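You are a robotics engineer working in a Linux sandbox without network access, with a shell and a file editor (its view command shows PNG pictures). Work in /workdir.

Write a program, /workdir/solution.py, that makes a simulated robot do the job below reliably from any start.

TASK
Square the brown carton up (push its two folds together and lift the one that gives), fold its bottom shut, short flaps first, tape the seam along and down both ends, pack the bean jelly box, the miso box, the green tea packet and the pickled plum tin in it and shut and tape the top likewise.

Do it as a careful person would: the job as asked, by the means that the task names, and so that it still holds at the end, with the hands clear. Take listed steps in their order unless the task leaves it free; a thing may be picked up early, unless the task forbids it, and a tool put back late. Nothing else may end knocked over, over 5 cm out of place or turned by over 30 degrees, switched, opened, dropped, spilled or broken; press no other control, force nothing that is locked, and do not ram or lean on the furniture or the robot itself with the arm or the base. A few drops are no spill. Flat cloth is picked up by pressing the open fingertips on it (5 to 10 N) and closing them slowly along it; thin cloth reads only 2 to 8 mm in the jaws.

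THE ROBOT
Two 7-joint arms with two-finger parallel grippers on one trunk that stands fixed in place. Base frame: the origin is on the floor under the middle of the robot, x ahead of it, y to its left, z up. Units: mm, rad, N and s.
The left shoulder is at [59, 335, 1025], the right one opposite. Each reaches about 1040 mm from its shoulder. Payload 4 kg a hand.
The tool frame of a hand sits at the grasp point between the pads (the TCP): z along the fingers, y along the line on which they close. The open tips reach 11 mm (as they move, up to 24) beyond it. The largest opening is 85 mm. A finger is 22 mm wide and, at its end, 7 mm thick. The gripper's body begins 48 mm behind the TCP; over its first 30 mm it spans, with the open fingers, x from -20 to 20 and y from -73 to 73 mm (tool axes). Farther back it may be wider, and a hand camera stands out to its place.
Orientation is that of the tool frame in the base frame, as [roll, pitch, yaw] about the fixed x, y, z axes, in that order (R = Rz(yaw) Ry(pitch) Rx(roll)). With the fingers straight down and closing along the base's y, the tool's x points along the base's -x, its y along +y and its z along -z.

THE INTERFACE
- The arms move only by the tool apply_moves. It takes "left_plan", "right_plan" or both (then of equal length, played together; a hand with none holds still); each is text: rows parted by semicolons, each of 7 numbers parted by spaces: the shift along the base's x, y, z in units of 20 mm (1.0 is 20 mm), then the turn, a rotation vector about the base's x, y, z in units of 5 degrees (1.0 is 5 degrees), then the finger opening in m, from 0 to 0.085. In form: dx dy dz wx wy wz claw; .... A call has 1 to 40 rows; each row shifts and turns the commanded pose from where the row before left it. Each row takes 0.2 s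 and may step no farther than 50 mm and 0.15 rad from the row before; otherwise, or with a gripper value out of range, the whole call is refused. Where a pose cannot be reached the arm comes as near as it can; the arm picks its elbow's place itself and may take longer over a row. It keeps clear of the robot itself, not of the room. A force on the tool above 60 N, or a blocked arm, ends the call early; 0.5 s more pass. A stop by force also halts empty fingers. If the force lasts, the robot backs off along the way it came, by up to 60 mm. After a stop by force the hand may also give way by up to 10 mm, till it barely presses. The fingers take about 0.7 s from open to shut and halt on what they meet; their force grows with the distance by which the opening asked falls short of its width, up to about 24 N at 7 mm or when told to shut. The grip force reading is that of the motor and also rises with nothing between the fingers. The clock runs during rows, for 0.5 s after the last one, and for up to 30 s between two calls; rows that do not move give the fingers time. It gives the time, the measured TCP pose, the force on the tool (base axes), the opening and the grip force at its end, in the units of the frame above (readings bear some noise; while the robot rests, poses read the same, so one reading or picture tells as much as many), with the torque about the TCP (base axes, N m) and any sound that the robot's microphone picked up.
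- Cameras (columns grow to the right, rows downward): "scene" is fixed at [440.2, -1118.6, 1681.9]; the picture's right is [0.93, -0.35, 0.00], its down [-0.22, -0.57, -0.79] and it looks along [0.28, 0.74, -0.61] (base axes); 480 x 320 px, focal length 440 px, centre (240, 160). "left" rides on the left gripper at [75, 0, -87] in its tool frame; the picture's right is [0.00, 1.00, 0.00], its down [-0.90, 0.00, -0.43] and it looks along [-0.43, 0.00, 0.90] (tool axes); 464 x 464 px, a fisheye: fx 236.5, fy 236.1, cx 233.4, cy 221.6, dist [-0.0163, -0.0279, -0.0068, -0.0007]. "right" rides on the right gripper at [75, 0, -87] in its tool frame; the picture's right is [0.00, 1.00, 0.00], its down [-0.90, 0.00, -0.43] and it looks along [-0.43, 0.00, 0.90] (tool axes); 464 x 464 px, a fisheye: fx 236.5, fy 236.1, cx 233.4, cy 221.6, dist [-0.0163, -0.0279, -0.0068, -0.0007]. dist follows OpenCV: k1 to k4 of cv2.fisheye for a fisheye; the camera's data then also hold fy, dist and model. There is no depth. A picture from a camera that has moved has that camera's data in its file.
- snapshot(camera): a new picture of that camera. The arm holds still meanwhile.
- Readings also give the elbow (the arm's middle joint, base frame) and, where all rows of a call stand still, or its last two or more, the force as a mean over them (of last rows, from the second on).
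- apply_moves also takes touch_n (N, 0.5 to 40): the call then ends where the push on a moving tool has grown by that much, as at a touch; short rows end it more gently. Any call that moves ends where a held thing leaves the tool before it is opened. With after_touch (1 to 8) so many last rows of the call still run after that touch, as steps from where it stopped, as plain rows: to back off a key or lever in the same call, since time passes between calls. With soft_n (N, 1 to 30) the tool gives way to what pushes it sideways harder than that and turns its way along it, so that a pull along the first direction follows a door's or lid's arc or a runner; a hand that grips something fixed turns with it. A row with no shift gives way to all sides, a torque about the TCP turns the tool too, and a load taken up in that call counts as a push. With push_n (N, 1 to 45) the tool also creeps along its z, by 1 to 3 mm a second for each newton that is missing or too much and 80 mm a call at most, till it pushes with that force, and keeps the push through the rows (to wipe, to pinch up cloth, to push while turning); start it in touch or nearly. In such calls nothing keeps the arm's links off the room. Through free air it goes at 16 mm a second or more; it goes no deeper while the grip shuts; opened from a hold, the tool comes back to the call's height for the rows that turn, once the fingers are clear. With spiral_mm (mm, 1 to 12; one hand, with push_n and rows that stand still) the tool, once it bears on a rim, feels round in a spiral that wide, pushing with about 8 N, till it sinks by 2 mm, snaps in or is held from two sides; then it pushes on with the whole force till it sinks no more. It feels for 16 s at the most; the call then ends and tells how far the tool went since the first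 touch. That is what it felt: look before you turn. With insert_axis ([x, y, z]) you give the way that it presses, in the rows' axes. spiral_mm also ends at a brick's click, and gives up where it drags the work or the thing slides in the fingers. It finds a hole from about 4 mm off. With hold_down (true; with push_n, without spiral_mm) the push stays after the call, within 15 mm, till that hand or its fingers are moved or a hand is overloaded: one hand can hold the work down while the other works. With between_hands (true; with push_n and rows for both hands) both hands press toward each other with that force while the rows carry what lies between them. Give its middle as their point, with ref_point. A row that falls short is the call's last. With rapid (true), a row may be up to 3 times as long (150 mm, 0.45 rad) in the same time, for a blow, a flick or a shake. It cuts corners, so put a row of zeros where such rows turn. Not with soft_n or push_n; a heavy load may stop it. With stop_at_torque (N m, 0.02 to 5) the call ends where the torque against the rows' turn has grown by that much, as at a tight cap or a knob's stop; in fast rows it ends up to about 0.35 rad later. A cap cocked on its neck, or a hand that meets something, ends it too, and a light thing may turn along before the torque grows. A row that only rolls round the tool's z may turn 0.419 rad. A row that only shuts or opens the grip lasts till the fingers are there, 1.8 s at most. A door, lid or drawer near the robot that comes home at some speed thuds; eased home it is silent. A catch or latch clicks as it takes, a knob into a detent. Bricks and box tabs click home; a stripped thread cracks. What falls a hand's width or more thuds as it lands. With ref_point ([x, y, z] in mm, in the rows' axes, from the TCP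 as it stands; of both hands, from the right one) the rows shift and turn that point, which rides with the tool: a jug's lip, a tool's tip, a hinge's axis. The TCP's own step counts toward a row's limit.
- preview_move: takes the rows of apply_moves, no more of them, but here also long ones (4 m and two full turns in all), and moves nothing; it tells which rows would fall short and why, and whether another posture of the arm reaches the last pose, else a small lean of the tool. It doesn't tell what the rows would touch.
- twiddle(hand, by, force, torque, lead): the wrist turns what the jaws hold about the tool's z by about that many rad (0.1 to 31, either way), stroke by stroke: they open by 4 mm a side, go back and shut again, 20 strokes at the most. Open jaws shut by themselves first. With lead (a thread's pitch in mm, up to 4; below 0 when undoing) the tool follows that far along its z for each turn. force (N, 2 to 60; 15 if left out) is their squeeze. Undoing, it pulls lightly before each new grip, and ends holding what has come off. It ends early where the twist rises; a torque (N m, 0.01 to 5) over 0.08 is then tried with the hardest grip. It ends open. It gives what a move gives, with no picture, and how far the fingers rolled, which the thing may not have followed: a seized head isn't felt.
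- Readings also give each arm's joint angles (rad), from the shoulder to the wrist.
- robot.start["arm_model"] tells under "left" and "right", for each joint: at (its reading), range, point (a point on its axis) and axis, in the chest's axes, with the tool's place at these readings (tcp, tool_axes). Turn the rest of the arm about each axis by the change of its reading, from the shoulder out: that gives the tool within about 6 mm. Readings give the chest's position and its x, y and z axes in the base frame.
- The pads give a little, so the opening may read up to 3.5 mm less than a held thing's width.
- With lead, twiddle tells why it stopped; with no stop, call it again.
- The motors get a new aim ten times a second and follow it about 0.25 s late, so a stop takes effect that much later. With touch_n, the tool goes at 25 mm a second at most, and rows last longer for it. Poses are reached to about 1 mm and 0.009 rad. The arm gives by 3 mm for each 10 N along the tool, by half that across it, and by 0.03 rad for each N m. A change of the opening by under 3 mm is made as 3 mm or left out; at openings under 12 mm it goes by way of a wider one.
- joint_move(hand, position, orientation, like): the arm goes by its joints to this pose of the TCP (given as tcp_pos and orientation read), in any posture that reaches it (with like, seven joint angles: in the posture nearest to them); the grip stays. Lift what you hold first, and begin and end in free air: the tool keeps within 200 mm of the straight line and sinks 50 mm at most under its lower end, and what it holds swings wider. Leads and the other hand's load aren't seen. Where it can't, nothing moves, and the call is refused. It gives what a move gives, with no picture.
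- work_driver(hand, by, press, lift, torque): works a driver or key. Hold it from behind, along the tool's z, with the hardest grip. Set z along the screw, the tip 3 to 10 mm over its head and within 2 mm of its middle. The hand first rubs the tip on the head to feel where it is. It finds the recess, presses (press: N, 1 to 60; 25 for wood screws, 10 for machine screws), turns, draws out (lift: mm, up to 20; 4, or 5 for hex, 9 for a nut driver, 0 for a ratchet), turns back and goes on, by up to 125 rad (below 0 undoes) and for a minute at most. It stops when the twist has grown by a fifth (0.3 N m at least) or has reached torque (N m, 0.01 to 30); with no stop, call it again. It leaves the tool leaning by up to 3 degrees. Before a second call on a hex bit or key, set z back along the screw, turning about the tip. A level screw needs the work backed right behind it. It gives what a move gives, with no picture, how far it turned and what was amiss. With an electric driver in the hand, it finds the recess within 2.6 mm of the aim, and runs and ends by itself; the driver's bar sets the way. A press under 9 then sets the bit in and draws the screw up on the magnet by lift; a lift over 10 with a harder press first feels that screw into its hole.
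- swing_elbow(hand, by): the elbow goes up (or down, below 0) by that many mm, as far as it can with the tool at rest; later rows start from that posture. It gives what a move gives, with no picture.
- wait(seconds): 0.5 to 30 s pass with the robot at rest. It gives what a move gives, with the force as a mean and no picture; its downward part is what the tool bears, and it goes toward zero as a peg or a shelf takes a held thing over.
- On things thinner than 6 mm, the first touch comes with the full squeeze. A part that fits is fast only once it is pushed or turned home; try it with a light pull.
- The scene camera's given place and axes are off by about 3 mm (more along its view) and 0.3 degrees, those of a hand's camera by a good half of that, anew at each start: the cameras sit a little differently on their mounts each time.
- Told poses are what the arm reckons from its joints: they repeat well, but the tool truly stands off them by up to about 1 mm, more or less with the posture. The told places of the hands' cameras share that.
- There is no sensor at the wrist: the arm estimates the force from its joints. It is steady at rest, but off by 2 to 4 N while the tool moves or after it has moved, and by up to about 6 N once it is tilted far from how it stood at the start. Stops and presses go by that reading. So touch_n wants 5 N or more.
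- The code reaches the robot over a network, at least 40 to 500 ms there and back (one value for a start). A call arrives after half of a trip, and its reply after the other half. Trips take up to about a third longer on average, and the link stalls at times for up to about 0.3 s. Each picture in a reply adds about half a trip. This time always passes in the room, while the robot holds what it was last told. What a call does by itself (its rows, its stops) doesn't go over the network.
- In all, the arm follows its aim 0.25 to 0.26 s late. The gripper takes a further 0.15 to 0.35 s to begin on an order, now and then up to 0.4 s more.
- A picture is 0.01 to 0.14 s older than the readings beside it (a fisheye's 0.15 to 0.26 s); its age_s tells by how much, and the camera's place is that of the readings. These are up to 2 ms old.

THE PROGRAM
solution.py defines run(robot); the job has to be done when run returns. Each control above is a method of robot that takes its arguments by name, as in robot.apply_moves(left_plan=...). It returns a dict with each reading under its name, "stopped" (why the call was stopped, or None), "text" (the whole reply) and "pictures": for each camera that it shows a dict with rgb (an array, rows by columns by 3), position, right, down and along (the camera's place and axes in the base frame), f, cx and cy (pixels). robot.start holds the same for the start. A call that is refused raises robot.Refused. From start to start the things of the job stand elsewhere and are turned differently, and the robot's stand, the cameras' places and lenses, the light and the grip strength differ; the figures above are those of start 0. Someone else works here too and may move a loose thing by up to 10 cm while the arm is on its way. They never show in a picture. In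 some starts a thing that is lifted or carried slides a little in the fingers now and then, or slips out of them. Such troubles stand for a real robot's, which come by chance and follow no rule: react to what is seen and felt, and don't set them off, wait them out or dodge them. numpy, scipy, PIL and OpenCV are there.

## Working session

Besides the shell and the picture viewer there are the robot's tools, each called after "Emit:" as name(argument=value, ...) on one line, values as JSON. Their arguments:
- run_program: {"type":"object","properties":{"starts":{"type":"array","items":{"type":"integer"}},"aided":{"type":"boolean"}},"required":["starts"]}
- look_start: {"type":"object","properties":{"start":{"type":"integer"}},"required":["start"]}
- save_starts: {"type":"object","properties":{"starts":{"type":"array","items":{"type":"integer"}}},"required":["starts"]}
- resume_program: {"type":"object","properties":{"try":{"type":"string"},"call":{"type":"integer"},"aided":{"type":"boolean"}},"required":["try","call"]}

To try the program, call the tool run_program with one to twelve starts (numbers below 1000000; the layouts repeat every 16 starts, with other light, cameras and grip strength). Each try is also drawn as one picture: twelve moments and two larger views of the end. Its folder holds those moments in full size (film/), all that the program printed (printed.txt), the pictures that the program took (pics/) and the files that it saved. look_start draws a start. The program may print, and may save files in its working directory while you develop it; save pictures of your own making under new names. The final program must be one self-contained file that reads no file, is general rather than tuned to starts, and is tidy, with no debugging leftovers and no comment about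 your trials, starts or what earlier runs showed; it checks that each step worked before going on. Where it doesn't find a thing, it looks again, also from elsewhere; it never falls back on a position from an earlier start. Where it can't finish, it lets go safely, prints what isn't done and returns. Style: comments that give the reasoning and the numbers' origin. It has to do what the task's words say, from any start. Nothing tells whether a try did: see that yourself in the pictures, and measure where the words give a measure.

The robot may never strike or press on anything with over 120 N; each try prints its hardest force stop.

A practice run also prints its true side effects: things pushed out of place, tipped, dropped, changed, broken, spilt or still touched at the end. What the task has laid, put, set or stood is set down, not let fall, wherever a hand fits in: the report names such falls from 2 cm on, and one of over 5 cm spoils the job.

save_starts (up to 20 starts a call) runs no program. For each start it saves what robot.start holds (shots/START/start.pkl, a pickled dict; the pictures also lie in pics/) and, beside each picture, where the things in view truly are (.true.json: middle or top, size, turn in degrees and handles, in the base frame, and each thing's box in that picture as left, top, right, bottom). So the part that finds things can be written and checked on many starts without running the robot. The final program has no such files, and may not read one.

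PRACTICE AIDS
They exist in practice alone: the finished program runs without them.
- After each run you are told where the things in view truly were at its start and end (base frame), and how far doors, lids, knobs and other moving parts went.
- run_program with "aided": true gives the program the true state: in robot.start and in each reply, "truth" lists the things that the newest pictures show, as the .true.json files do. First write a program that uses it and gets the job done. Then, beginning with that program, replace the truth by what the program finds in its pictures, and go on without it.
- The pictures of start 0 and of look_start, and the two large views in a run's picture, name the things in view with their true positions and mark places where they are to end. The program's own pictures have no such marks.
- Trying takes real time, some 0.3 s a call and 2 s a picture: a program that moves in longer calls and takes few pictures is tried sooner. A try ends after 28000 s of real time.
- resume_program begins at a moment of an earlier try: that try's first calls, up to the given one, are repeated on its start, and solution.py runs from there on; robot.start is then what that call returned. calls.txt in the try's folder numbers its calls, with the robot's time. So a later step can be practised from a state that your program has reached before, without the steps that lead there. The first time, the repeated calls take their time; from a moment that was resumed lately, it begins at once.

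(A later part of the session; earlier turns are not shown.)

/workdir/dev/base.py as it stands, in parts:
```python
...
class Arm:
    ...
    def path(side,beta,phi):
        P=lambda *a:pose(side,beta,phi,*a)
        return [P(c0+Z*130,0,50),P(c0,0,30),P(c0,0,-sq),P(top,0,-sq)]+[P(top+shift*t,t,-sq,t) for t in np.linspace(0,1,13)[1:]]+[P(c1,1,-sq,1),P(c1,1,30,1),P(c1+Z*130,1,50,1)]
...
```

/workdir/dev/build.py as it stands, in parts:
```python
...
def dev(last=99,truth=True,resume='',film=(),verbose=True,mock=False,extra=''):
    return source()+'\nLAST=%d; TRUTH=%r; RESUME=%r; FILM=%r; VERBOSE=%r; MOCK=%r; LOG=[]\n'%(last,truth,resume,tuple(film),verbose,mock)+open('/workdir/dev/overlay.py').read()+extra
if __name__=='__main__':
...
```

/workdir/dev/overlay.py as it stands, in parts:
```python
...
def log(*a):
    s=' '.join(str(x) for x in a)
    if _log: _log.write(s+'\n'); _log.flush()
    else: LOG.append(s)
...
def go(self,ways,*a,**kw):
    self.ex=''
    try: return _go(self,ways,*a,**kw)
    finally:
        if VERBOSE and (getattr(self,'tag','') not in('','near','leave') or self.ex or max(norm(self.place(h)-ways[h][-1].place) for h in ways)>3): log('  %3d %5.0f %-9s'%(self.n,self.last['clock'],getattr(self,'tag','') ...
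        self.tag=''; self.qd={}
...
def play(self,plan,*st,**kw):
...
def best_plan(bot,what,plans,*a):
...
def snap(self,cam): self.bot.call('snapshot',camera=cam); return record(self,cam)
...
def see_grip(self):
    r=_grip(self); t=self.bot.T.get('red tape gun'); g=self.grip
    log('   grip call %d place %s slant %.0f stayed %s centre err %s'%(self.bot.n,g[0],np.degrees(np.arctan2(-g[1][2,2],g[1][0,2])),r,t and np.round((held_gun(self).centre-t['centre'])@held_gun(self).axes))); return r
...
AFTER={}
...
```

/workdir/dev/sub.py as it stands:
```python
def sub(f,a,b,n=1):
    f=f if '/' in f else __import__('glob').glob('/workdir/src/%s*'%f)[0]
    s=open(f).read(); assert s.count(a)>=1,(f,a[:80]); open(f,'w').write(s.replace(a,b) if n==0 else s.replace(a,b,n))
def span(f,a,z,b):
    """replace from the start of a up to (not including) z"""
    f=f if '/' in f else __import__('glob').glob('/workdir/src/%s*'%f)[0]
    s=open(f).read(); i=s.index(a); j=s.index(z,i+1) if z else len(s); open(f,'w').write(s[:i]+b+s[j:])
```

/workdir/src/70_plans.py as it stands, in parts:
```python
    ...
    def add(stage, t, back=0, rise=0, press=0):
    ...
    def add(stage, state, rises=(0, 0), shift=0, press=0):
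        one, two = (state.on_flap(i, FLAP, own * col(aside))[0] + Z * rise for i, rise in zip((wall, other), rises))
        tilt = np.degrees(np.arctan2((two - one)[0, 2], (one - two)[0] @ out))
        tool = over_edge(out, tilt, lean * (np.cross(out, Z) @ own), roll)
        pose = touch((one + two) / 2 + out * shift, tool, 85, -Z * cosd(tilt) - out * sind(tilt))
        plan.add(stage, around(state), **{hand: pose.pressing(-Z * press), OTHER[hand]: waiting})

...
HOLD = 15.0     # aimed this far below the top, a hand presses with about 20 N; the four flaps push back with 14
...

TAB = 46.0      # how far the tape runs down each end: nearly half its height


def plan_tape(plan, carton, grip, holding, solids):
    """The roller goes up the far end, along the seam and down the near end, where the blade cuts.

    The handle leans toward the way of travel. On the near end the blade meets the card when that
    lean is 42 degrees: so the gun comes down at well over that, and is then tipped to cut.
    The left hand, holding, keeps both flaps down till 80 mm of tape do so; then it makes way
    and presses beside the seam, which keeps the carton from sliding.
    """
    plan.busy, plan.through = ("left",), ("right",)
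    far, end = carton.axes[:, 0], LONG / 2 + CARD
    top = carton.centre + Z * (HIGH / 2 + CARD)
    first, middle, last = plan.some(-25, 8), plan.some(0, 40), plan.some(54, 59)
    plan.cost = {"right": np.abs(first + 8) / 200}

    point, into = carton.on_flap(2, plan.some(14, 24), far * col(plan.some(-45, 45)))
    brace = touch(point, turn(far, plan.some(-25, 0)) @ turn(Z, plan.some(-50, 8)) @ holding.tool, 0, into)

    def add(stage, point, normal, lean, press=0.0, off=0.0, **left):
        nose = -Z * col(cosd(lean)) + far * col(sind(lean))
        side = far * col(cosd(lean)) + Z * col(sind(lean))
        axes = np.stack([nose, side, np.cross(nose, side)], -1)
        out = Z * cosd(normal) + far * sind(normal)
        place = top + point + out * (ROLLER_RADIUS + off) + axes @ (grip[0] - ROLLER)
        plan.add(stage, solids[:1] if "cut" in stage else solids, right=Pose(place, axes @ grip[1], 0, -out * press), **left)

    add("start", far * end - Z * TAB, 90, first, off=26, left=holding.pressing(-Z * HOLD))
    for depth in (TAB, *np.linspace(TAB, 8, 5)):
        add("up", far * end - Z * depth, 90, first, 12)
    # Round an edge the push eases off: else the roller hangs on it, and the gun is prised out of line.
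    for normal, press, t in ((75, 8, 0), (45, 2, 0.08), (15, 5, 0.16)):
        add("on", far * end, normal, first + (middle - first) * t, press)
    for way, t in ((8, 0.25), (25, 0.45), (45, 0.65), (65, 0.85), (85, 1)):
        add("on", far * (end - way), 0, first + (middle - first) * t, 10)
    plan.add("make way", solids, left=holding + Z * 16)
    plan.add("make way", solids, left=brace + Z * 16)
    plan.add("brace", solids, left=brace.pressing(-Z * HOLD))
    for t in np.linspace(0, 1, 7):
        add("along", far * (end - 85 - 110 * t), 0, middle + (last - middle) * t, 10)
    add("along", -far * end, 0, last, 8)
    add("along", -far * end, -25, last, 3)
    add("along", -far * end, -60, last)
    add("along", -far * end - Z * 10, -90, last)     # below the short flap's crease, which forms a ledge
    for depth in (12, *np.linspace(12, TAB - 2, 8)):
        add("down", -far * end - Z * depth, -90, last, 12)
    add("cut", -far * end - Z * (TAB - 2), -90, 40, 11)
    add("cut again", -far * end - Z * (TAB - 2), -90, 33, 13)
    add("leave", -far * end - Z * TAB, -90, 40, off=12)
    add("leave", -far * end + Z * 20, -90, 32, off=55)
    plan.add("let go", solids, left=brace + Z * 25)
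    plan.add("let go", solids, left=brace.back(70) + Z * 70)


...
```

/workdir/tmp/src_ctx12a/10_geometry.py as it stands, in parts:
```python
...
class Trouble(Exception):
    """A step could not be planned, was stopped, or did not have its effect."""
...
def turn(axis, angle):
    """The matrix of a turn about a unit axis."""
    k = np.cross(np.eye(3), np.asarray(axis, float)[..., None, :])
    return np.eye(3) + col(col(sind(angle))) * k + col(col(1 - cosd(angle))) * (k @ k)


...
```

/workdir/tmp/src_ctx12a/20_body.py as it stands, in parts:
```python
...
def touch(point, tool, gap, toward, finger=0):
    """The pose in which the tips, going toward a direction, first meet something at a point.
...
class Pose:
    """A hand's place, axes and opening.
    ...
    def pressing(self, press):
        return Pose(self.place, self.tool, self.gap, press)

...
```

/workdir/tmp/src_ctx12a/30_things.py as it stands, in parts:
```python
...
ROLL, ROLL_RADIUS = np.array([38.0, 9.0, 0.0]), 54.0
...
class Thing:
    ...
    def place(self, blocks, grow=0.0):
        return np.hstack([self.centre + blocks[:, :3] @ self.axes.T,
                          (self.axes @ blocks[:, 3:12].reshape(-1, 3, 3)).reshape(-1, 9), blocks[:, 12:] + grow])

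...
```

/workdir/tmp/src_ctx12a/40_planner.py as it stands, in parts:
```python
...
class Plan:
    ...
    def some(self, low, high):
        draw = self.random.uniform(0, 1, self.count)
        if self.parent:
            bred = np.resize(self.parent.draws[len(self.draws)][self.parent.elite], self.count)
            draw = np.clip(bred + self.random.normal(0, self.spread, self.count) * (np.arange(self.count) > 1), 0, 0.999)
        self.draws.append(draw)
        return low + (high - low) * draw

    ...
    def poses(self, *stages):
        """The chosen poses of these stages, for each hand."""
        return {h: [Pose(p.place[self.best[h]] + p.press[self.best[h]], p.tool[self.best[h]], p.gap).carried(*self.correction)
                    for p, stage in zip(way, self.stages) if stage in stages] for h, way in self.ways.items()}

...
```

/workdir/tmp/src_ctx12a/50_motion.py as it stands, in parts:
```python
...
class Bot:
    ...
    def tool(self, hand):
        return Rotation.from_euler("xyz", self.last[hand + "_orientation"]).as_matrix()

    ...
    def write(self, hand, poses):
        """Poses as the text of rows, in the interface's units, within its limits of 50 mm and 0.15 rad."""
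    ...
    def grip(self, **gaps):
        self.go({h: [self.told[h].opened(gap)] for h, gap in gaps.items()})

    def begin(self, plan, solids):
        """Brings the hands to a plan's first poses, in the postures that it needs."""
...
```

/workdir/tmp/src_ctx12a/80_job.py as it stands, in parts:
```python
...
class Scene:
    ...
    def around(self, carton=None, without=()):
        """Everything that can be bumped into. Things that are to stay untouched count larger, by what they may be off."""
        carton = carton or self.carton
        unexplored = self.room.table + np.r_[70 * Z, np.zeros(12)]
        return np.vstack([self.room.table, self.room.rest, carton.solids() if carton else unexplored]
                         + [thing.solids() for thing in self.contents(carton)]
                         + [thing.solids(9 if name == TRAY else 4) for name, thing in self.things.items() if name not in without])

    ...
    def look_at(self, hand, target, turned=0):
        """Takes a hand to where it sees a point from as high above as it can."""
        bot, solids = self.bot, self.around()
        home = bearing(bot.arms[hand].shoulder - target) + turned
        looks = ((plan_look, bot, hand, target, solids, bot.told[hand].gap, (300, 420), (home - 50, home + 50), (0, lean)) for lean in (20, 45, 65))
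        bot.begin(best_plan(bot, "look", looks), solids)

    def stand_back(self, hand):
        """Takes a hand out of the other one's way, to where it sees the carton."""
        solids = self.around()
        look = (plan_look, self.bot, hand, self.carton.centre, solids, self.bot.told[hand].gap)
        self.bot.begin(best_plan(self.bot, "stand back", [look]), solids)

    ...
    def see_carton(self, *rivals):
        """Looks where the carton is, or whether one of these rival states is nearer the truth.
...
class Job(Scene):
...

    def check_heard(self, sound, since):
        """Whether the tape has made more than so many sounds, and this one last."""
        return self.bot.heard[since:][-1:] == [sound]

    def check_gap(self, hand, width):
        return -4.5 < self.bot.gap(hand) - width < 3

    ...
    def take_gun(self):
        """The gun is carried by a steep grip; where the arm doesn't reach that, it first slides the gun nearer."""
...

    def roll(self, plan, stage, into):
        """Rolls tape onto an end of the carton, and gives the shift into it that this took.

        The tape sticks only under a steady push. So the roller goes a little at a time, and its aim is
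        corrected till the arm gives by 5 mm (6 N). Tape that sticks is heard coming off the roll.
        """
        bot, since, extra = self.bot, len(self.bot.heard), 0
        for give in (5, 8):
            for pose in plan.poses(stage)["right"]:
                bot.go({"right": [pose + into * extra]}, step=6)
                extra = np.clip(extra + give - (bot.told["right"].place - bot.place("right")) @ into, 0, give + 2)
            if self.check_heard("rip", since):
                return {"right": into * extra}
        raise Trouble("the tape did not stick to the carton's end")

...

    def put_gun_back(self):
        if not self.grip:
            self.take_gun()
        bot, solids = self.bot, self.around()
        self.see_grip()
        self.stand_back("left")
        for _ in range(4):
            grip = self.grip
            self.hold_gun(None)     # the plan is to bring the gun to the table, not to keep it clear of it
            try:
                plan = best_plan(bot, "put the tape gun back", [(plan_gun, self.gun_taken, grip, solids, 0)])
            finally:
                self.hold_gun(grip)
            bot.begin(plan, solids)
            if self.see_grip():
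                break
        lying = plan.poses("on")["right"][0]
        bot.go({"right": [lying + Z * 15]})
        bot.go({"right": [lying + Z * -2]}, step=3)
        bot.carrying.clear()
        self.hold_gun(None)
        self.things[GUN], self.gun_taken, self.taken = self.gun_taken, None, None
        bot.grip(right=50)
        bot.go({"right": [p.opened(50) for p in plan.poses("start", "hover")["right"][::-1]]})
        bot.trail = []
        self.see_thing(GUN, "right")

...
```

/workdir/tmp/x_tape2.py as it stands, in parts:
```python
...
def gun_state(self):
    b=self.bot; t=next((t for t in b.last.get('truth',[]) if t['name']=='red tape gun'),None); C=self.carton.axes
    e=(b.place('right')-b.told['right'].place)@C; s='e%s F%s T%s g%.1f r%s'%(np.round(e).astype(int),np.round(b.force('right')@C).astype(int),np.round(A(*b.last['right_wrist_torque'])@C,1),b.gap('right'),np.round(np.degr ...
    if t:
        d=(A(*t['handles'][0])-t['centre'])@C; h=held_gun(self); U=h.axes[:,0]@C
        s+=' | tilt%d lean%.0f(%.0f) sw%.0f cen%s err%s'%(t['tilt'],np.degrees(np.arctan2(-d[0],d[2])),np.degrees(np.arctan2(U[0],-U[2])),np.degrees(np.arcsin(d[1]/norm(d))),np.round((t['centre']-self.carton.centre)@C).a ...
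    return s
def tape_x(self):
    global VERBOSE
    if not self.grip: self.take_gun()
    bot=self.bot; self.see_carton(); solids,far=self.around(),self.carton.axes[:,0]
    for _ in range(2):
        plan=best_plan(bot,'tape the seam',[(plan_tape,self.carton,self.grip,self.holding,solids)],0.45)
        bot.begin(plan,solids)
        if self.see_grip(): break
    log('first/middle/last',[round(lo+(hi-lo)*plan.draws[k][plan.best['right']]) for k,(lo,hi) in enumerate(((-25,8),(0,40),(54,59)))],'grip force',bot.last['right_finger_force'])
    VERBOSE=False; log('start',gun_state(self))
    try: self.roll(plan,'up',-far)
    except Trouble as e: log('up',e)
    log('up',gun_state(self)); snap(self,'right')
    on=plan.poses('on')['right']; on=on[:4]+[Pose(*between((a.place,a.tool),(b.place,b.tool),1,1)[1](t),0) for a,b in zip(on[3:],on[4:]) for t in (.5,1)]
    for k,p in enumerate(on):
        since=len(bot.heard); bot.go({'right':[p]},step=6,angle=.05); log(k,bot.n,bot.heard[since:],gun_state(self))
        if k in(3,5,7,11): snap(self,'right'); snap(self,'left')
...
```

```bash
cd /workdir; cp -r src tmp/src_ctx13a; cat > tmp/e1.py <<'EOF'
import sys; sys.path.insert(0,'/workdir/dev')
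from sub import *
span('70','    # Round an edge the push eases off','    add("cut", ','''    # The flaps' layers form steps at the edge. Pressed on these, the roller hangs and the gun is prised out of line.
    for way, normal, off, t in ((0, 80, -6, 0), (0, 45, 2, 0.1), (0, 10, 4, 0.2), (LANDING, 0, 4, 0.3)):
        add("over", far * (end - way), normal, first + (middle - first) * t, off=off)
    for t in (0, *np.linspace(0, 1, 7)):
        add("on", far * (end - LANDING - (85 - LANDING) * t), 0, first + (middle - first) * (0.3 + 0.7 * t), 4)
    plan.add("make way", solids, left=holding + Z * 16)
    plan.add("make way", solids, left=brace + Z * 16)
    plan.add("brace", solids, left=brace.pressing(-Z * HOLD))
    for t in np.linspace(0, 1, 9)[1:]:
        add("along", far * (end - 85 - (2 * end - 95) * t), 0, middle + (last - middle) * min(1.3 * t, 1), 4 + 3 * t)
    for depth, normal, press in ((0, 0, 6), (0, -25, 2), (0, -60, 0), (10, -90, 0)):
        add("round", -far * end - Z * depth, normal, last, press)
    for depth in (12, *np.linspace(12, TAB - 2, 8)):
        add("down", -far * end - Z * depth, -90, last, 12)
''')
sub('70','TAB = 46.0      # how far the tape runs down each end: nearly half its height\n','TAB = 46.0      # how far the tape runs down each end: nearly half its height\nLANDING = 14.0  # how far in from the edge the roller comes down on the top\n')
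EOF
python3 tmp/e1.py
python3 - <<'EOF'
s=open('/workdir/tmp/x_tape2.py').read()
i=s.index('def tape_x')
s=s[:i]+'''
def xroll(self,plan,stage,into,extra=0,give=5,lo=-6,hi=8,base=0*Z):
    bot=self.bot
    for k,pose in enumerate(plan.poses(stage)['right']):
        since=len(bot.heard); bot.go({'right':[pose+into*extra+base]},step=6,angle=.05)
        log(stage,k,bot.n,'x%.1f'%extra,bot.heard[since:],gun_state(self))
        extra=np.clip(extra+give-(bot.told['right'].place-bot.place('right'))@into,lo,hi)
    return extra
def tape_x(self):
    global VERBOSE
    if not self.grip: self.take_gun()
    bot=self.bot; self.see_carton(); solids,far=self.around(),self.carton.axes[:,0]
    for _ in range(2):
        plan=best_plan(bot,'tape the seam',[(plan_tape,self.carton,self.grip,self.holding,solids)],0.45)
        bot.begin(plan,solids)
        if self.see_grip(): break
    log('first/middle/last',[round(lo+(hi-lo)*plan.draws[k][plan.best['right']]) for k,(lo,hi) in enumerate(((-25,8),(0,40),(54,59)))],'grip force',bot.last['right_finger_force'])
    VERBOSE=False; log('start',gun_state(self))
    xroll(self,plan,'up',-far,lo=0,hi=7)
    xroll(self,plan,'over',-Z,lo=0,hi=0)
    x=xroll(self,plan,'on',-Z); snap(self,'right')
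    bot.play(plan,'make way',only='left',step=12); bot.play(plan,'brace',only='left',step=6)
    x=xroll(self,plan,'along',-Z,x)
    xroll(self,plan,'round',-Z,lo=0,hi=0)
    x=xroll(self,plan,'down',far,lo=0,hi=7)
    since=len(bot.heard); bot.play(plan,'cut',only='right',shift={'right':far*x},step=4,angle=.03); log('cut',bot.heard[since:],gun_state(self))
    bot.play(plan,'leave',only='right',step=10); bot.play(plan,'let go'); snap(self,'left'); snap(self,'scene')
Job.tape=tape_x
'''
open('/workdir/tmp/x_tape3.py','w').write(s)
EOF
python3 dev/build.py --last 7 --resume 67_407 7 --extra tmp/x_tape3.py
```

```text
067_start407 call 112
```

Emit:
resume_program(try="067_start407", call=112, aided=true)

```text
start 407: the program ran to its end; ended at 450 s after 63 calls; force stops 0; side effects: tape gun is still touched; picture: runs/069_start407/film.png
truly, at the start (base frame, mm): bean jelly box middle [564.0, 171.0, 758.0], turned 100.0 degrees; brown carton inside top [635.0, -105.0, 818.0], turned -90.0 degrees; miso box middle [648.0, 145.0, 764.0], turned 100.0 degrees; green tea packet middle [729.0, 158.0, 762.0], turned 100.0 degrees; pickled plum tin middle [675.0, 247.0, 765.0], turned 100.0 degrees; brown carton back bottom flap middle [591.0, -255.0, 751.0], turned to 0.0 degrees (shut 90.0, open 0.0); brown carton front bottom flap middle [591.0, -105.0, 742.0], turned to 0.0 degrees (shut 90.0, open 0.0); brown carton left bottom flap middle [595.0, -70.0, 748.0], turned to 0.0 degrees (shut 90.0, open 0.0); brown carton back wall middle [680.0, -255.0, 751.0], turned to 178.0 degrees (shut 90.0, open 0.0); brown carton left wall middle [680.0, -70.0, 748.0], turned to 2.0 degrees (shut 90.0, open 0.0); green tray middle [645.0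, 185.0, 747.0], turned 100.0 degrees; brown carton back top flap middle [769.0, -255.0, 751.0], turned to 0.0 degrees (shut 90.0, open 0.0); brown carton front top flap middle [769.0, -105.0, 742.0], turned to 0.0 degrees (shut 90.0, open 0.0); brown carton left top flap middle [765.0, -70.0, 748.0], turned to 0.0 degrees (shut 90.0, open 0.0)
truly, at the end (base frame, mm): brown carton middle [560.0, -170.0, 866.0], turned -40.0 degrees; bean jelly box middle [564.0, 171.0, 758.0], turned 100.0 degrees; brown carton inside top [610.0, -112.0, 911.0], turned -40.0 degrees; miso box middle [648.0, 145.0, 764.0], turned 100.0 degrees; green tea packet middle [729.0, 158.0, 762.0], turned 100.0 degrees; pickled plum tin middle [675.0, 247.0, 765.0], turned 100.0 degrees; red tape gun middle [446.0, 23.0, 1084.0], turned -44.0 degrees; brown carton back bottom flap middle [637.0, -84.0, 917.0], turned to 90.3 degrees (shut 90.0, open 0.0); brown carton left bottom flap middle [554.0, -65.0, 913.0], turned to 90.0 degrees (shut 90.0, open 0.0); brown carton back wall middle [661.0, -55.0, 866.0], turned to 90.9 degrees (shut 90.0, open 0.0); brown carton front bottom flap middle [585.0, -141.0, 917.0], turned to 90.2 degrees (shut 90.0, open 0.0); brown carton left wall middle [526.0, -40.0, 866.0], turned to 89.1 degrees (shut 90.0, open 0.0); brown carton right bottom flap middle [667.0, -160.0, 913.0], turned to 90.0 degrees (shut 90.0, open 0.0); brown carton right wall middle [696.0, -185.0, 866.0], turned to 89.1 degrees (shut 90.0, open 0.0); brown carton back top flap middle [661.0, -55.0, 778.0], turned to -0.1 degrees (shut 90.0, open 0.0); brown carton left top flap middle [526.0, -40.0, 782.0], turned to -0.0 degrees (shut 90.0, open 0.0)
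truly, parts that move: brown carton back bottom flap turns from 90 (shut) to 0 (open) degrees: 0 at the start, 0 to 90.3 on the way, 90.3 at the end; brown carton front bottom flap turns from 90 (shut) to 0 (open) degrees: 0 at the start, 0 to 90.3 on the way, 90.2 at the end; brown carton left bottom flap turns from 90 (shut) to 0 (open) degrees: 0 at the start, 0 to 90 on the way, 90 at the end; brown carton back wall turns from 90 (shut) to 0 (open) degrees: 178 at the start, 90.9 to 178 on the way, 90.9 at the end; brown carton left wall turns from 90 (shut) to 0 (open) degrees: 2 at the start, 2 to 89.1 on the way, 89.1 at the end; brown carton back top flap turns from 90 (shut) to 0 (open) degrees: 0 at the start, -0.1 to 0 on the way, -0.1 at the end; brown carton front top flap turns from 90 (shut) to 0 (open) degrees: 0 at the start, 0 to 2.8 on the way, 1.3 at the end; brown carton left top flap turns from 90 (shut) to 0 (open) degrees: 0 at the start, 0 to 0 on the way, -0 at the end
```

```bash
cd /workdir; cat runs/069*/log.txt | cut -c1-200
```

```text
== 7 tape the bottom  call 112  t=328
 plan take the tape gun =1.00 1.00 1s ['r az-180 ln30']
  116   339 hover     R e[1 1 0] F[1 0 0] g51  
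  117   342 on        R e[1 0 0] F[ 1  0 -1] g51  
  119   347 up        R e[0 0 0] F[ 2  0 -6] g22  
   grip call 120 place [-47.7 -18.   -0.3] slant 50 stayed False centre err [-3.  1. -2.]
 plan tape the seam =0.77 0.69>0.77 6s ['r az-159 ln60', 'l az84 ln45']
   grip call 128 place [-49.4 -18.   -0.2] slant 50 stayed True centre err [-1.  1. -2.]
first/middle/last [-6, 26, 59] grip force 20.7
start e[0 0 0] F[-1  0 -5] T[ 0.1 -0.2 -0. ] g22.1 r[-0.4 -0.4 -0.1] | tilt90 lean4(-6) sw0 cen[216  -2 140] err[ 1 -1  2]
up 0 129 x0.0 ['rip'] e[ 5 -1  1] F[ 3  0 -4] T[ 0.1 -1.3 -0.3] g22.4 r[ 0.1 -1.9 -0.4] | tilt90 lean7(-4) sw-0 cen[185  -3 142] err[1 0 2]
up 1 130 x0.4 [] e[ 5 -1  1] F[ 4  0 -4] T[ 0.1 -1.3 -0.3] g22.4 r[ 0.1 -1.9 -0.5] | tilt90 lean7(-4) sw-0 cen[185  -3 142] err[1 0 2]
up 2 131 x0.4 ['rip'] e[ 4 -2  1] F[ 4 -1 -6] T[ 0.2 -1.3 -0.3] g22.4 r[-0.1 -1.9 -0.3] | tilt90 lean7(-4) sw0 cen[185  -4 151] err[1 0 2]
up 3 132 x1.1 [] e[ 5 -1  1] F[ 5  0 -7] T[ 0.1 -1.3 -0.1] g22.4 r[-0.1 -1.9 -0.3] | tilt90 lean7(-4) sw0 cen[184  -4 160] err[1 0 2]
up 4 133 x1.5 [] e[ 4 -1  0] F[ 5  0 -6] T[ 0.1 -1.3 -0.1] g22.4 r[-0.2 -2.  -0.3] | tilt90 lean8(-4) sw-0 cen[184  -4 169] err[1 1 2]
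up 5 134 x2.4 ['rip'] e[ 5 -1  1] F[ 5  0 -5] T[ 0.1 -1.2  0. ] g22.4 r[-0.1 -2.  -0.4] | tilt90 lean8(-4) sw0 cen[184  -4 179] err[2 1 2]
over 0 135 x0.0 [] e[1 1 1] F[ 2  0 -4] T[ 0.  -0.8 -0.1] g22.4 r[-0.1 -0.6 -0.1] | tilt90 lean6(-6) sw-1 cen[186  -2 188] err[1 1 2]
over 1 136 x0.0 [] e[0 0 0] F[-2  1 -5] T[-0.1 -0.4 -0.2] g22.1 r[-0.2  0.2  0.2] | tilt90 lean8(-3) sw-0 cen[180  -2 199] err[ 2 -1  2]
over 2 137 x0.0 [] e[1 1 1] F[-2  2 -6] T[-0.1 -0.5 -0.1] g22.1 r[-0.  -0.1  0. ] | tilt90 lean11(0) sw-0 cen[166  -2 209] err[ 2 -1  2]
over 3 138 x0.0 [] e[1 0 1] F[ 0  2 -5] T[-0.1 -0.2  0. ] g22.1 r[-0.1  0.2 -0. ] | tilt90 lean13(3) sw-0 cen[141  -2 211] err[ 2 -1  2]
on 0 139 x0.0 ['rip'] e[0 0 5] F[1 1 3] T[-0.2 -0.1  0.1] g22.1 r[ 0.1  0.1 -0. ] | tilt90 lean14(3) sw-1 cen[141  -2 208] err[ 1 -1  2]
on 1 140 x-0.3 [] e[0 0 5] F[1 1 3] T[-0.1 -0.1  0. ] g22.1 r[ 0.1  0.1 -0. ] | tilt90 lean14(3) sw-1 cen[141  -2 208] err[ 1 -1  2]
on 2 141 x-0.3 ['rip'] e[0 1 5] F[0 1 2] T[-0.1 -0.2 -0. ] g22.1 r[ 0.1 -0.2 -0.2] | tilt90 lean18(7) sw-1 cen[121  -2 210] err[2 0 2]
on 3 142 x-0.3 [] e[0 0 5] F[1 2 2] T[-0.2 -0.3  0. ] g22.1 r[ 0.3 -0.2 -0.2] | tilt90 lean22(11) sw-0 cen[ 99  -2 212] err[ 2 -1  3]
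on 4 143 x-0.4 ['rip'] e[-1  0  5] F[1 3 3] T[-0.1 -0.3 -0. ] g22.1 r[ 0.3 -0.4  0.2] | tilt90 lean26(15) sw-1 cen[ 77  -2 213] err[ 2 -1  2]
on 5 144 x-0.2 [] e[0 1 4] F[1 1 2] T[-0.1 -0.5  0.1] g22.1 r[ 0.  -0.5  0. ] | tilt90 lean29(19) sw-0 cen[ 56  -2 214] err[ 1 -1  2]
on 6 145 x0.4 ['rip'] e[0 1 5] F[-1  0  4] T[-0.  -0.7 -0.2] g22.1 r[ 0.  -0.7  0.3] | tilt90 lean33(23) sw-1 cen[ 34  -2 213] err[ 2 -1  2]
on 7 146 x0.6 ['rip'] e[0 0 5] F[-1  1  3] T[-0.2 -0.5 -0.2] g22.1 r[ 0.3 -0.5  0.3] | tilt90 lean37(26) sw-1 cen[ 14  -3 212] err[2 0 3]
along 0 150 x0.5 ['rip'] e[1 0 5] F[0 2 2] T[-0.3 -0.7 -0.1] g22.1 r[ 0.1 -0.7 -0.1] | tilt90 lean43(32) sw-1 cen[-16  -2 210] err[2 0 2]
along 1 151 x0.7 [] e[0 0 4] F[-1  2  2] T[-0.2 -1.  -0.2] g22.1 r[ 0.3 -1.2  0. ] | tilt90 lean49(38) sw-0 cen[-46  -3 206] err[2 0 3]
along 2 152 x1.9 ['rip'] e[ 1 -1  4] F[1 1 3] T[ 0.1 -1.   0.1] g22.1 r[ 0.5 -1.3 -0.1] | tilt90 lean54(43) sw-0 cen[-75  -3 200] err[2 0 3]
along 3 153 x2.6 ['rip'] e[1 0 4] F[2 2 3] T[ 0.  -1.   0.1] g22.4 r[ 0.3 -1.4  0.1] | tilt89 lean60(49) sw-0 cen[-104   -3  194] err[1 0 3]
along 4 154 x3.6 ['rip'] e[ 1 -1  4] F[1 1 4] T[-0.1 -1.1 -0.1] g22.4 r[ 0.5 -1.7  0. ] | tilt89 lean65(54) sw-0 cen[-132   -3  185] err[2 0 2]
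along 5 155 x4.7 ['rip'] e[ 2 -1  3] F[1 2 4] T[-0.1 -1.  -0.1] g22.4 r[ 0.6 -1.9 -0.1] | tilt89 lean72(60) sw-0 cen[-160   -3  176] err[1 0 2]
along 6 156 x6.4 ['rip'] e[ 1 -1  5] F[-1  1  3] T[-0.  -1.4 -0.3] g22.4 r[ 0.5 -1.9 -0.2] | tilt89 lean73(61) sw-0 cen[-177   -3  174] err[2 1 2]
along 7 157 x6.7 [] e[2 0 4] F[1 1 3] T[-0.2 -1.4 -0.2] g22.7 r[ 0.5 -2.  -0.2] | tilt88 lean73(61) sw0 cen[-193   -3  173] err[2 1 3]
round 0 158 x0.0 ['rip'] e[1 0 2] F[-1  2 -2] T[-0.1 -0.6 -0.4] g22.4 r[ 0.2 -0.3 -0.1] | tilt88 lean71(59) sw-0 cen[-205   -2  177] err[2 1 2]
round 1 159 x0.0 [] e[0 0 1] F[-2  1 -4] T[-0.  -0.  -0.2] g22.1 r[ 0.2  0.5 -0.1] | tilt90 lean69(58) sw0 cen[-210   -4  177] err[ 2 -1  3]
round 2 160 x0.0 [] e[1 0 1] F[ 0  1 -5] T[-0.1 -0.1 -0.2] g22.1 r[ 0.2 -0.1 -0.2] | tilt90 lean70(59) sw0 cen[-216   -3  174] err[ 2 -1  3]
round 3 161 x0.0 ['rip'] e[0 0 2] F[-3  0 -4] T[-0.1  0.3  0.1] g22.1 r[ 0.3  0.4 -0. ] | tilt90 lean69(59) sw1 cen[-218   -4  158] err[ 2 -1  4]
down 0 162 x0.0 ['rip'] e[-4  1  2] F[-6  0 -4] T[-0.1  0.8  0.2] g22.7 r[0.2 1.6 0.6] | tilt92 lean66(57) sw2 cen[-211   -4  154] err[ 2 -3  5]
down 1 163 x1.5 [] e[-4  0  1] F[-6  0 -5] T[-0.1  0.9  0.3] g23.0 r[0.2 1.6 0.7] | tilt92 lean65(57) sw2 cen[-209   -4  152] err[ 3 -4  5]
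down 2 164 x2.8 [] e[-3  0  2] F[-6  0 -5] T[-0.   1.   0.3] g23.7 r[0.2 1.6 0.6] | tilt92 lean65(57) sw2 cen[-207   -5  147] err[ 3 -4  6]
down 3 165 x4.7 [] e[-4  0  2] F[-6  0 -5] T[-0.   1.   0.4] g24.0 r[0.3 1.7 0.6] | tilt92 lean64(57) sw2 cen[-207   -6  143] err[ 3 -5  7]
down 4 166 x6.1 [] e[-4  0  2] F[-6  1 -4] T[-0.1  1.1  0.3] g24.3 r[0.4 1.8 0.7] | tilt93 lean63(57) sw2 cen[-205   -6  137] err[ 4 -6  7]
down 5 167 x7.0 ['rip'] e[-4  0  2] F[-5  0 -4] T[0.1 0.9 0.4] g25.0 r[0.3 1.7 0.5] | tilt93 lean63(57) sw3 cen[-205   -7  132] err[ 4 -6  8]
down 6 168 x7.0 [] e[-3  0  2] F[-6  1 -5] T[-0.   0.9  0.3] g25.0 r[0.3 1.7 0.6] | tilt93 lean62(57) sw3 cen[-205   -7  127] err[ 4 -7  7]
down 7 169 x7.0 [] e[-3  0  1] F[-6  0 -4] T[-0.   0.8  0.2] g25.0 r[0.1 1.7 0.6] | tilt93 lean63(57) sw2 cen[-204   -6  122] err[ 4 -6  7]
down 8 170 x7.0 [] e[-4  0  1] F[-5 -1 -4] T[0.1 0.8 0.3] g25.0 r[0.2 1.6 0.6] | tilt93 lean63(57) sw3 cen[-205   -7  118] err[ 3 -6  8]
cut ['snap'] e[-2 -1 -1] F[-6  1 -6] T[-0.1  0.6 -0.1] g25.3 r[0.3 1.1 0.1] | tilt91 lean44(39) sw3 cen[-164   -9  141] err[ 3 -6  8]
PRINT The carton is packed, and taped shut at both ends.
== END call 175 t=449 {'rip': 18, 'snap': 1}
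```

```bash
cd /workdir; python3 - <<'EOF'
s=open('/workdir/tmp/x_tape3.py').read()
s=s.replace("xroll(self,plan,'up',-far,lo=0,hi=7)","xroll(self,plan,'up',-far,-5,give=2.5,lo=-8,hi=7)")
s=s.replace("x=xroll(self,plan,'on',-Z);","x=xroll(self,plan,'on',-Z,-2,give=2.5);")
s=s.replace("x=xroll(self,plan,'along',-Z,x)","x=xroll(self,plan,'along',-Z,x,give=1.2)")
s=s.replace("x=xroll(self,plan,'down',far,lo=0,hi=7)","x=xroll(self,plan,'down',far,-4,give=2.5,lo=-8,hi=7)")
open('/workdir/tmp/x_tape4.py','w').write(s)
EOF
python3 dev/build.py --last 7 --resume 67_407 7 --extra tmp/x_tape4.py
```

```text
067_start407 call 112
```

Emit:
resume_program(try="067_start407", call=112, aided=true)

```text
start 407: the program ran to its end; ended at 444 s after 63 calls; force stops 0; side effects: tape gun is still touched; picture: runs/070_start407/film.png
truly, at the start (base frame, mm): bean jelly box middle [564.0, 171.0, 758.0], turned 100.0 degrees; brown carton inside top [635.0, -105.0, 818.0], turned -90.0 degrees; miso box middle [648.0, 145.0, 764.0], turned 100.0 degrees; green tea packet middle [729.0, 158.0, 762.0], turned 100.0 degrees; pickled plum tin middle [675.0, 247.0, 765.0], turned 100.0 degrees; brown carton back bottom flap middle [591.0, -255.0, 751.0], turned to 0.0 degrees (shut 90.0, open 0.0); brown carton front bottom flap middle [591.0, -105.0, 742.0], turned to 0.0 degrees (shut 90.0, open 0.0); brown carton left bottom flap middle [595.0, -70.0, 748.0], turned to 0.0 degrees (shut 90.0, open 0.0); brown carton back wall middle [680.0, -255.0, 751.0], turned to 178.0 degrees (shut 90.0, open 0.0); brown carton left wall middle [680.0, -70.0, 748.0], turned to 2.0 degrees (shut 90.0, open 0.0); green tray middle [645.0, 185.0, 747.0], turned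 100.0 degrees; brown carton back top flap middle [769.0, -255.0, 751.0], turned to 0.0 degrees (shut 90.0, open 0.0); brown carton front top flap middle [769.0, -105.0, 742.0], turned to 0.0 degrees (shut 90.0, open 0.0); brown carton left top flap middle [765.0, -70.0, 748.0], turned to 0.0 degrees (shut 90.0, open 0.0)
truly, at the end (base frame, mm): brown carton middle [559.0, -170.0, 866.0], turned -41.0 degrees; bean jelly box middle [564.0, 171.0, 758.0], turned 100.0 degrees; brown carton inside top [609.0, -111.0, 911.0], turned -41.0 degrees; miso box middle [648.0, 145.0, 764.0], turned 100.0 degrees; green tea packet middle [729.0, 158.0, 762.0], turned 100.0 degrees; pickled plum tin middle [675.0, 247.0, 765.0], turned 100.0 degrees; red tape gun middle [446.0, 26.0, 1084.0], turned -44.0 degrees; brown carton back bottom flap middle [636.0, -84.0, 917.0], turned to 90.3 degrees (shut 90.0, open 0.0); brown carton left bottom flap middle [553.0, -64.0, 913.0], turned to 90.0 degrees (shut 90.0, open 0.0); brown carton back wall middle [660.0, -55.0, 866.0], turned to 90.9 degrees (shut 90.0, open 0.0); brown carton front bottom flap middle [583.0, -141.0, 917.0], turned to 90.1 degrees (shut 90.0, open 0.0); brown carton right bottom flap middle [666.0, -160.0, 913.0], turned to 90.0 degrees (shut 90.0, open 0.0); brown carton left wall middle [525.0, -39.0, 866.0], turned to 89.1 degrees (shut 90.0, open 0.0); brown carton right wall middle [694.0, -185.0, 866.0], turned to 89.1 degrees (shut 90.0, open 0.0); brown carton back top flap middle [661.0, -54.0, 778.0], turned to -0.3 degrees (shut 90.0, open 0.0); brown carton left top flap middle [525.0, -39.0, 782.0], turned to -0.0 degrees (shut 90.0, open 0.0)
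truly, parts that move: brown carton back bottom flap turns from 90 (shut) to 0 (open) degrees: 0 at the start, 0 to 90.3 on the way, 90.3 at the end; brown carton front bottom flap turns from 90 (shut) to 0 (open) degrees: 0 at the start, 0 to 90.3 on the way, 90.1 at the end; brown carton left bottom flap turns from 90 (shut) to 0 (open) degrees: 0 at the start, 0 to 90 on the way, 90 at the end; brown carton back wall turns from 90 (shut) to 0 (open) degrees: 178 at the start, 90.9 to 178 on the way, 90.9 at the end; brown carton left wall turns from 90 (shut) to 0 (open) degrees: 2 at the start, 2 to 89.1 on the way, 89.1 at the end; brown carton back top flap turns from 90 (shut) to 0 (open) degrees: 0 at the start, -0.3 to 0 on the way, -0.3 at the end; brown carton front top flap turns from 90 (shut) to 0 (open) degrees: 0 at the start, 0 to 2.8 on the way, 1.6 at the end; brown carton left top flap turns from 90 (shut) to 0 (open) degrees: 0 at the start, 0 to 0 on the way, -0 at the end
```

```bash
cd /workdir; tail -n +9 runs/070*/log.txt | cut -c1-110
```

```text
first/middle/last [-7, 16, 58] grip force 21.1
start e[0 1 0] F[-1  1 -4] T[-0.  -0.2 -0.1] g22.1 r[-0.1 -0.5  0. ] | tilt90 lean3(-7) sw0 cen[219  -2 138] e
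up 0 129 x-5.0 ['rip'] e[ 4 -1  1] F[ 3  1 -5] T[ 0.2 -0.8 -0.1] g22.1 r[-0.  -1.3 -0.4] | tilt90 lean4(-6) sw
up 1 130 x-6.6 [] e[ 3 -1  1] F[ 2  1 -6] T[ 0.2 -0.8 -0.2] g22.1 r[-0.1 -1.1 -0.3] | tilt90 lean4(-6) sw0 cen
up 2 131 x-6.9 [] e[ 3 -1  0] F[ 2 -1 -6] T[ 0.  -0.9 -0.3] g22.1 r[-0.3 -1.  -0.3] | tilt89 lean5(-7) sw1 cen
up 3 132 x-7.2 [] e[ 3 -1  0] F[ 2 -1 -5] T[ 0.1 -0.9 -0.2] g22.1 r[-0.2 -0.9 -0.3] | tilt90 lean5(-7) sw1 cen
up 4 133 x-7.4 [] e[ 2 -1  0] F[ 2 -1 -5] T[ 0.  -1.  -0.3] g22.1 r[-0.2 -1.  -0.3] | tilt89 lean5(-6) sw1 cen
up 5 134 x-7.2 [] e[ 3 -1  0] F[ 2 -1 -5] T[-0.  -0.9 -0.2] g22.1 r[-0.2 -0.9 -0.2] | tilt90 lean4(-7) sw0 cen
over 0 135 x0.0 [] e[3 0 1] F[ 2 -1 -3] T[ 0.2 -0.9 -0.2] g22.1 r[-0.1 -0.8 -0.3] | tilt90 lean4(-7) sw0 cen[1
over 1 136 x0.0 [] e[0 0 0] F[-1  2 -5] T[-0.2 -0.2 -0.1] g22.1 r[-0.1  0.3  0.2] | tilt90 lean6(-5) sw0 cen[1
over 2 137 x0.0 [] e[1 0 0] F[-1  2 -5] T[-0.2 -0.3 -0.1] g22.1 r[-0.1 -0.2 -0.2] | tilt90 lean9(-3) sw1 cen[1
over 3 138 x0.0 [] e[0 0 0] F[-1  1 -5] T[-0.  -0.4 -0.1] g22.1 r[ 0.1  0.1 -0. ] | tilt90 lean11(-0) sw0 cen[
on 0 139 x-2.0 ['snap', 'rip'] e[0 0 3] F[0 2 1] T[ 0.  -0.3 -0. ] g22.1 r[ 0.3  0.2 -0.1] | tilt90 lean10(-1)
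on 1 140 x-2.9 [] e[0 0 2] F[0 2 2] T[ 0.  -0.3  0. ] g22.1 r[ 0.3  0.3 -0.1] | tilt90 lean10(-1) sw-0 cen[150
on 2 141 x-2.8 ['rip'] e[ 0 -1  2] F[0 2 1] T[ 0.1 -0.3 -0.2] g22.1 r[ 0.2  0.1 -0.4] | tilt90 lean13(2) sw-0 
on 3 142 x-2.8 [] e[0 0 2] F[1 2 2] T[ 0.  -0.3  0.1] g22.1 r[ 0.2 -0.2  0. ] | tilt90 lean16(5) sw0 cen[113  
on 4 143 x-2.7 ['rip'] e[-1  0  3] F[2 2 3] T[-0.1 -0.2  0. ] g22.1 r[ 0.3 -0.2  0. ] | tilt90 lean19(8) sw-0 
on 5 144 x-2.8 ['rip'] e[0 0 3] F[1 0 3] T[ 0.  -0.4 -0. ] g22.1 r[ 0.1 -0.2  0. ] | tilt90 lean22(11) sw0 cen
on 6 145 x-2.8 [] e[ 0 -1  2] F[0 1 4] T[-0.1 -0.4 -0.1] g22.1 r[ 0.2 -0.3 -0.1] | tilt90 lean25(14) sw-0 cen[
on 7 146 x-2.5 ['rip'] e[-1  0  2] F[1 1 4] T[-0.2 -0.5 -0.1] g22.1 r[ 0.  -0.5 -0.3] | tilt90 lean27(17) sw0 
along 0 150 x-2.4 ['rip'] e[-1  0  3] F[0 2 2] T[-0.1 -0.4 -0.2] g22.1 r[ 0.  -0.6 -0.1] | tilt90 lean34(24) s
along 1 151 x-3.8 ['rip'] e[-2 -1  1] F[ 1 -1 -1] T[ 0.1 -0.3  0.1] g22.1 r[ 0.1 -0.4 -0.1] | tilt90 lean41(30
along 2 152 x-4.0 [] e[-1  0  1] F[0 1 0] T[-0.2 -0.5  0.1] g22.1 r[-0.2 -0.5  0.2] | tilt89 lean48(37) sw1 ce
along 3 153 x-4.1 ['rip'] e[-2  0  1] F[-1  2  2] T[-0.3 -0.6 -0.4] g22.1 r[ 0.  -0.5  0.2] | tilt90 lean55(44
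along 4 154 x-3.6 ['rip'] e[-1  0  2] F[-1  2  1] T[ 0.  -0.9 -0.3] g22.1 r[ 0.1 -0.4 -0.3] | tilt90 lean61(51
along 5 155 x-4.0 ['rip'] e[-1  1  1] F[1 1 1] T[-0.3 -0.5 -0.2] g22.1 r[-0.  -0.5 -0.2] | tilt89 lean68(58) s
along 6 156 x-3.6 ['rip'] e[0 0 1] F[3 1 1] T[-0.1 -0.9  0.1] g22.1 r[-0.1 -0.7 -0.1] | tilt89 lean69(59) sw0 
along 7 157 x-3.4 ['rip'] e[-1  0  1] F[2 2 1] T[-0.  -0.8 -0. ] g22.1 r[-0.1 -0.7 -0.1] | tilt89 lean69(59) s
round 0 158 x0.0 [] e[-2  0  1] F[-1  2  4] T[-0.4 -0.9 -0.3] g22.1 r[-0.2 -0.9 -0. ] | tilt88 lean70(59) sw0 
round 1 159 x0.0 [] e[-2  0 -2] F[ 0  2 -2] T[-0.2  0.1 -0.2] g22.1 r[-0.3  0.7  0.1] | tilt89 lean68(57) sw1 
round 2 160 x0.0 [] e[-1  0  0] F[ 0  2 -5] T[-0.1  0.1 -0.1] g22.1 r[-0.1  0.8 -0. ] | tilt89 lean68(57) sw1 
round 3 161 x0.0 [] e[-1  0  0] F[ 0  1 -4] T[-0.3  0.2 -0.1] g22.1 r[-0.1  0.2 -0. ] | tilt89 lean68(58) sw1 
down 0 162 x-4.0 ['rip'] e[-5  0  1] F[-4  2 -4] T[-0.3  0.6 -0.1] g22.4 r[0.1 0.6 0.5] | tilt90 lean67(57) sw
down 1 163 x-6.3 [] e[-3  1  1] F[-3  2 -4] T[-0.3  0.4 -0.2] g22.4 r[0.1 0.4 0.3] | tilt90 lean67(58) sw2 cen
down 2 164 x-7.0 [] e[-3  0  0] F[-3  2 -4] T[-0.2  0.3 -0.2] g22.4 r[-0.1  0.2  0.2] | tilt90 lean68(58) sw2 
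down 3 165 x-7.2 [] e[-2  0  0] F[-3  2 -4] T[-0.2  0.4  0. ] g22.4 r[-0.   0.3  0.2] | tilt90 lean68(58) sw2 
down 4 166 x-7.0 [] e[-3  0  0] F[-3  1 -5] T[-0.1  0.4  0. ] g22.4 r[-0.1  0.2  0.2] | tilt90 lean67(58) sw2 
down 5 167 x-7.2 [] e[-3  0  0] F[-2  1 -4] T[-0.1  0.4  0.1] g22.4 r[-0.2  0.3  0.1] | tilt90 lean68(58) sw2 
down 6 168 x-7.4 [] e[-2  0  0] F[-3  1 -5] T[-0.1  0.3 -0.1] g22.4 r[-0.2  0.1  0.2] | tilt90 lean67(58) sw2 
down 7 169 x-7.2 [] e[-2  1  0] F[-2  1 -5] T[-0.1  0.3 -0. ] g22.4 r[-0.   0.3  0.1] | tilt90 lean67(58) sw2 
down 8 170 x-7.1 [] e[-3  0  1] F[-3  1 -5] T[-0.1  0.4  0.1] g22.4 r[-0.   0.3  0.2] | tilt90 lean67(58) sw2 
cut [] e[-2  0  1] F[-2  0 -5] T[-0.1 -0.1 -0.1] g22.4 r[ 0.1 -0.   0.1] | tilt90 lean50(40) sw2 cen[-175   -4
PRINT The carton is packed, and taped shut at both ends.
== END call 175 t=444 {'rip': 14, 'snap': 1}
```

```bash
cd /workdir; cat > tmp/e2.py <<'EOF'
import sys; sys.path.insert(0,'/workdir/dev')
from sub import *
span('80','    def roll(self','    def put_gun_back','''    def roll(self, plan, stage, into, extra, bounds, give=4.8):
        """Rolls tape onto a face of the carton, and gives the shift into that face which this took.

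        The tape sticks under 5 N or more, but 8 N prise the gun out of line. So the roller goes a
        little at a time, and its aim is corrected (within bounds) till the arm gives by so many mm.
        """
        bot = self.bot
        for pose in plan.poses(stage)["right"]:
            bot.go({"right": [pose + into * extra]}, step=6, angle=0.05)
            extra = np.clip(extra + give - (bot.told["right"].place - bot.place("right")) @ into, *bounds)
        return extra

    def roll_end(self, plan, stage, into):
        for more in (0, 3):
            since = len(self.bot.heard)
            extra = self.roll(plan, stage, into, more, (more, more + 6), 4.8 + more)
            if self.bot.heard[since:].count("rip") > 1:
                return {"right": into * extra}
        raise Trouble("the tape did not stick to the carton's end")

    def check_tape(self, since, rips):
        """Tape that sticks is heard coming off the roll every 18 mm; where it goes on after a gap, it snaps."""
        if "snap" in self.bot.heard[since:] or len(self.bot.heard) - since < rips:
            raise Trouble("the tape did not stick all along the seam")

    def lay_tape(self, plan):
        bot, far = self.bot, self.carton.axes[:, 0]
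        bot.play(plan, "start", only="left", step=6)
        self.roll_end(plan, "up", -far)
        since = len(bot.heard)
        bot.play(plan, "over", only="right", step=6, angle=0.05)
        extra = self.roll(plan, "on", -Z, 0, (-6, 8))
        self.check_tape(since, 4)
        bot.play(plan, "make way", only="left", step=12)
        bot.play(plan, "brace", only="left", step=6)
        self.holding = plan.poses("brace")["left"][0] + Z * HOLD
        self.roll(plan, "along", -Z, extra, (-6, 8))
        bot.play(plan, "round", only="right", shift={"right": -Z * extra}, step=6, angle=0.05)
        shift = self.roll_end(plan, "down", far)
        self.check_tape(since, 13)
        for stage in ("cut", "cut again"):
            bot.play(plan, stage, only="right", shift=shift, step=4, angle=0.03)
            if bot.heard[-1] == "snap":
                return
        raise Trouble("the blade did not cut the tape")

    def tape(self):
        if self.grip:       # a try has failed, and the gun may have shifted in the fingers
            self.put_gun_back()
            self.see_carton()
        self.take_gun()
        bot, solids = self.bot, self.around()
        for _ in range(4):
            plan = best_plan(bot, "tape the seam", [(plan_tape, self.carton, self.grip, self.holding, solids)])
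            bot.begin(plan, solids)
            if self.see_grip():
                break
        try:
            self.lay_tape(plan)
        except Trouble:
            # Going back the way it came would drag at the carton: the gun is drawn off along its handle.
            bot.go({"right": [Pose(bot.place("right"), bot.tool("right"), 0) - bot.tool("right") @ self.grip[1][0] * 70]})
            bot.trail = []
            raise
        bot.play(plan, "leave", only="right", step=10)
        bot.play(plan, "let go")
        self.busy, bot.trail = set(), []

''')
sub('80','''        self.see_grip()
        self.stand_back("left")
''','''        self.see_grip()
        if not self.busy:
            self.stand_back("left")
''')
span('80','    def check_heard','    def check_gap','')
sub('70','''    brace = touch(point, turn(far, plan.some(-25, 0)) @ turn(Z, plan.some(-50, 8)) @ holding.tool, 0, into)
''','''    brace = touch(point, turn(far, plan.some(-25, 0)) @ turn(Z, plan.some(-50, 8)) @ holding.tool, 0, into) if holding.gap else holding
''')
sub('70','''    and presses beside the seam, which keeps the carton from sliding.
''','''    and presses beside the seam with shut fingers, which keeps the carton from sliding. On a
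    second try it may be there already.
''')
EOF
python3 tmp/e2.py; grep -n check_heard src/*.py
python3 - <<'EOF'
s=open('/workdir/tmp/x_tape2.py').read()
i=s.index('def tape_x')
s=s[:i]+'''
_roll=Job.roll; N=[0]
def roll(self,plan,stage,*a):
    global LANDING
    since=len(self.bot.heard); r=_roll(self,plan,stage,*a); log('  ROLL',stage,'x%.1f'%r,self.bot.heard[since:],gun_state(self))
    if stage=='along':
        N[0]+=1
        if N[0]==1: LANDING=14.; raise Trouble('forced')
    return r
Job.roll=roll; LANDING=26.
def fin(job): snap(job,'scene'); job.put_gun_back(); job.look_at('right',job.carton.centre); snap(job,'right')
AFTER[7]=fin
'''
open('/workdir/tmp/x_tape5.py','w').write(s)
EOF
python3 dev/build.py --last 7 --resume 67_407 7 --extra tmp/x_tape5.py
```

```text
067_start407 call 112
```

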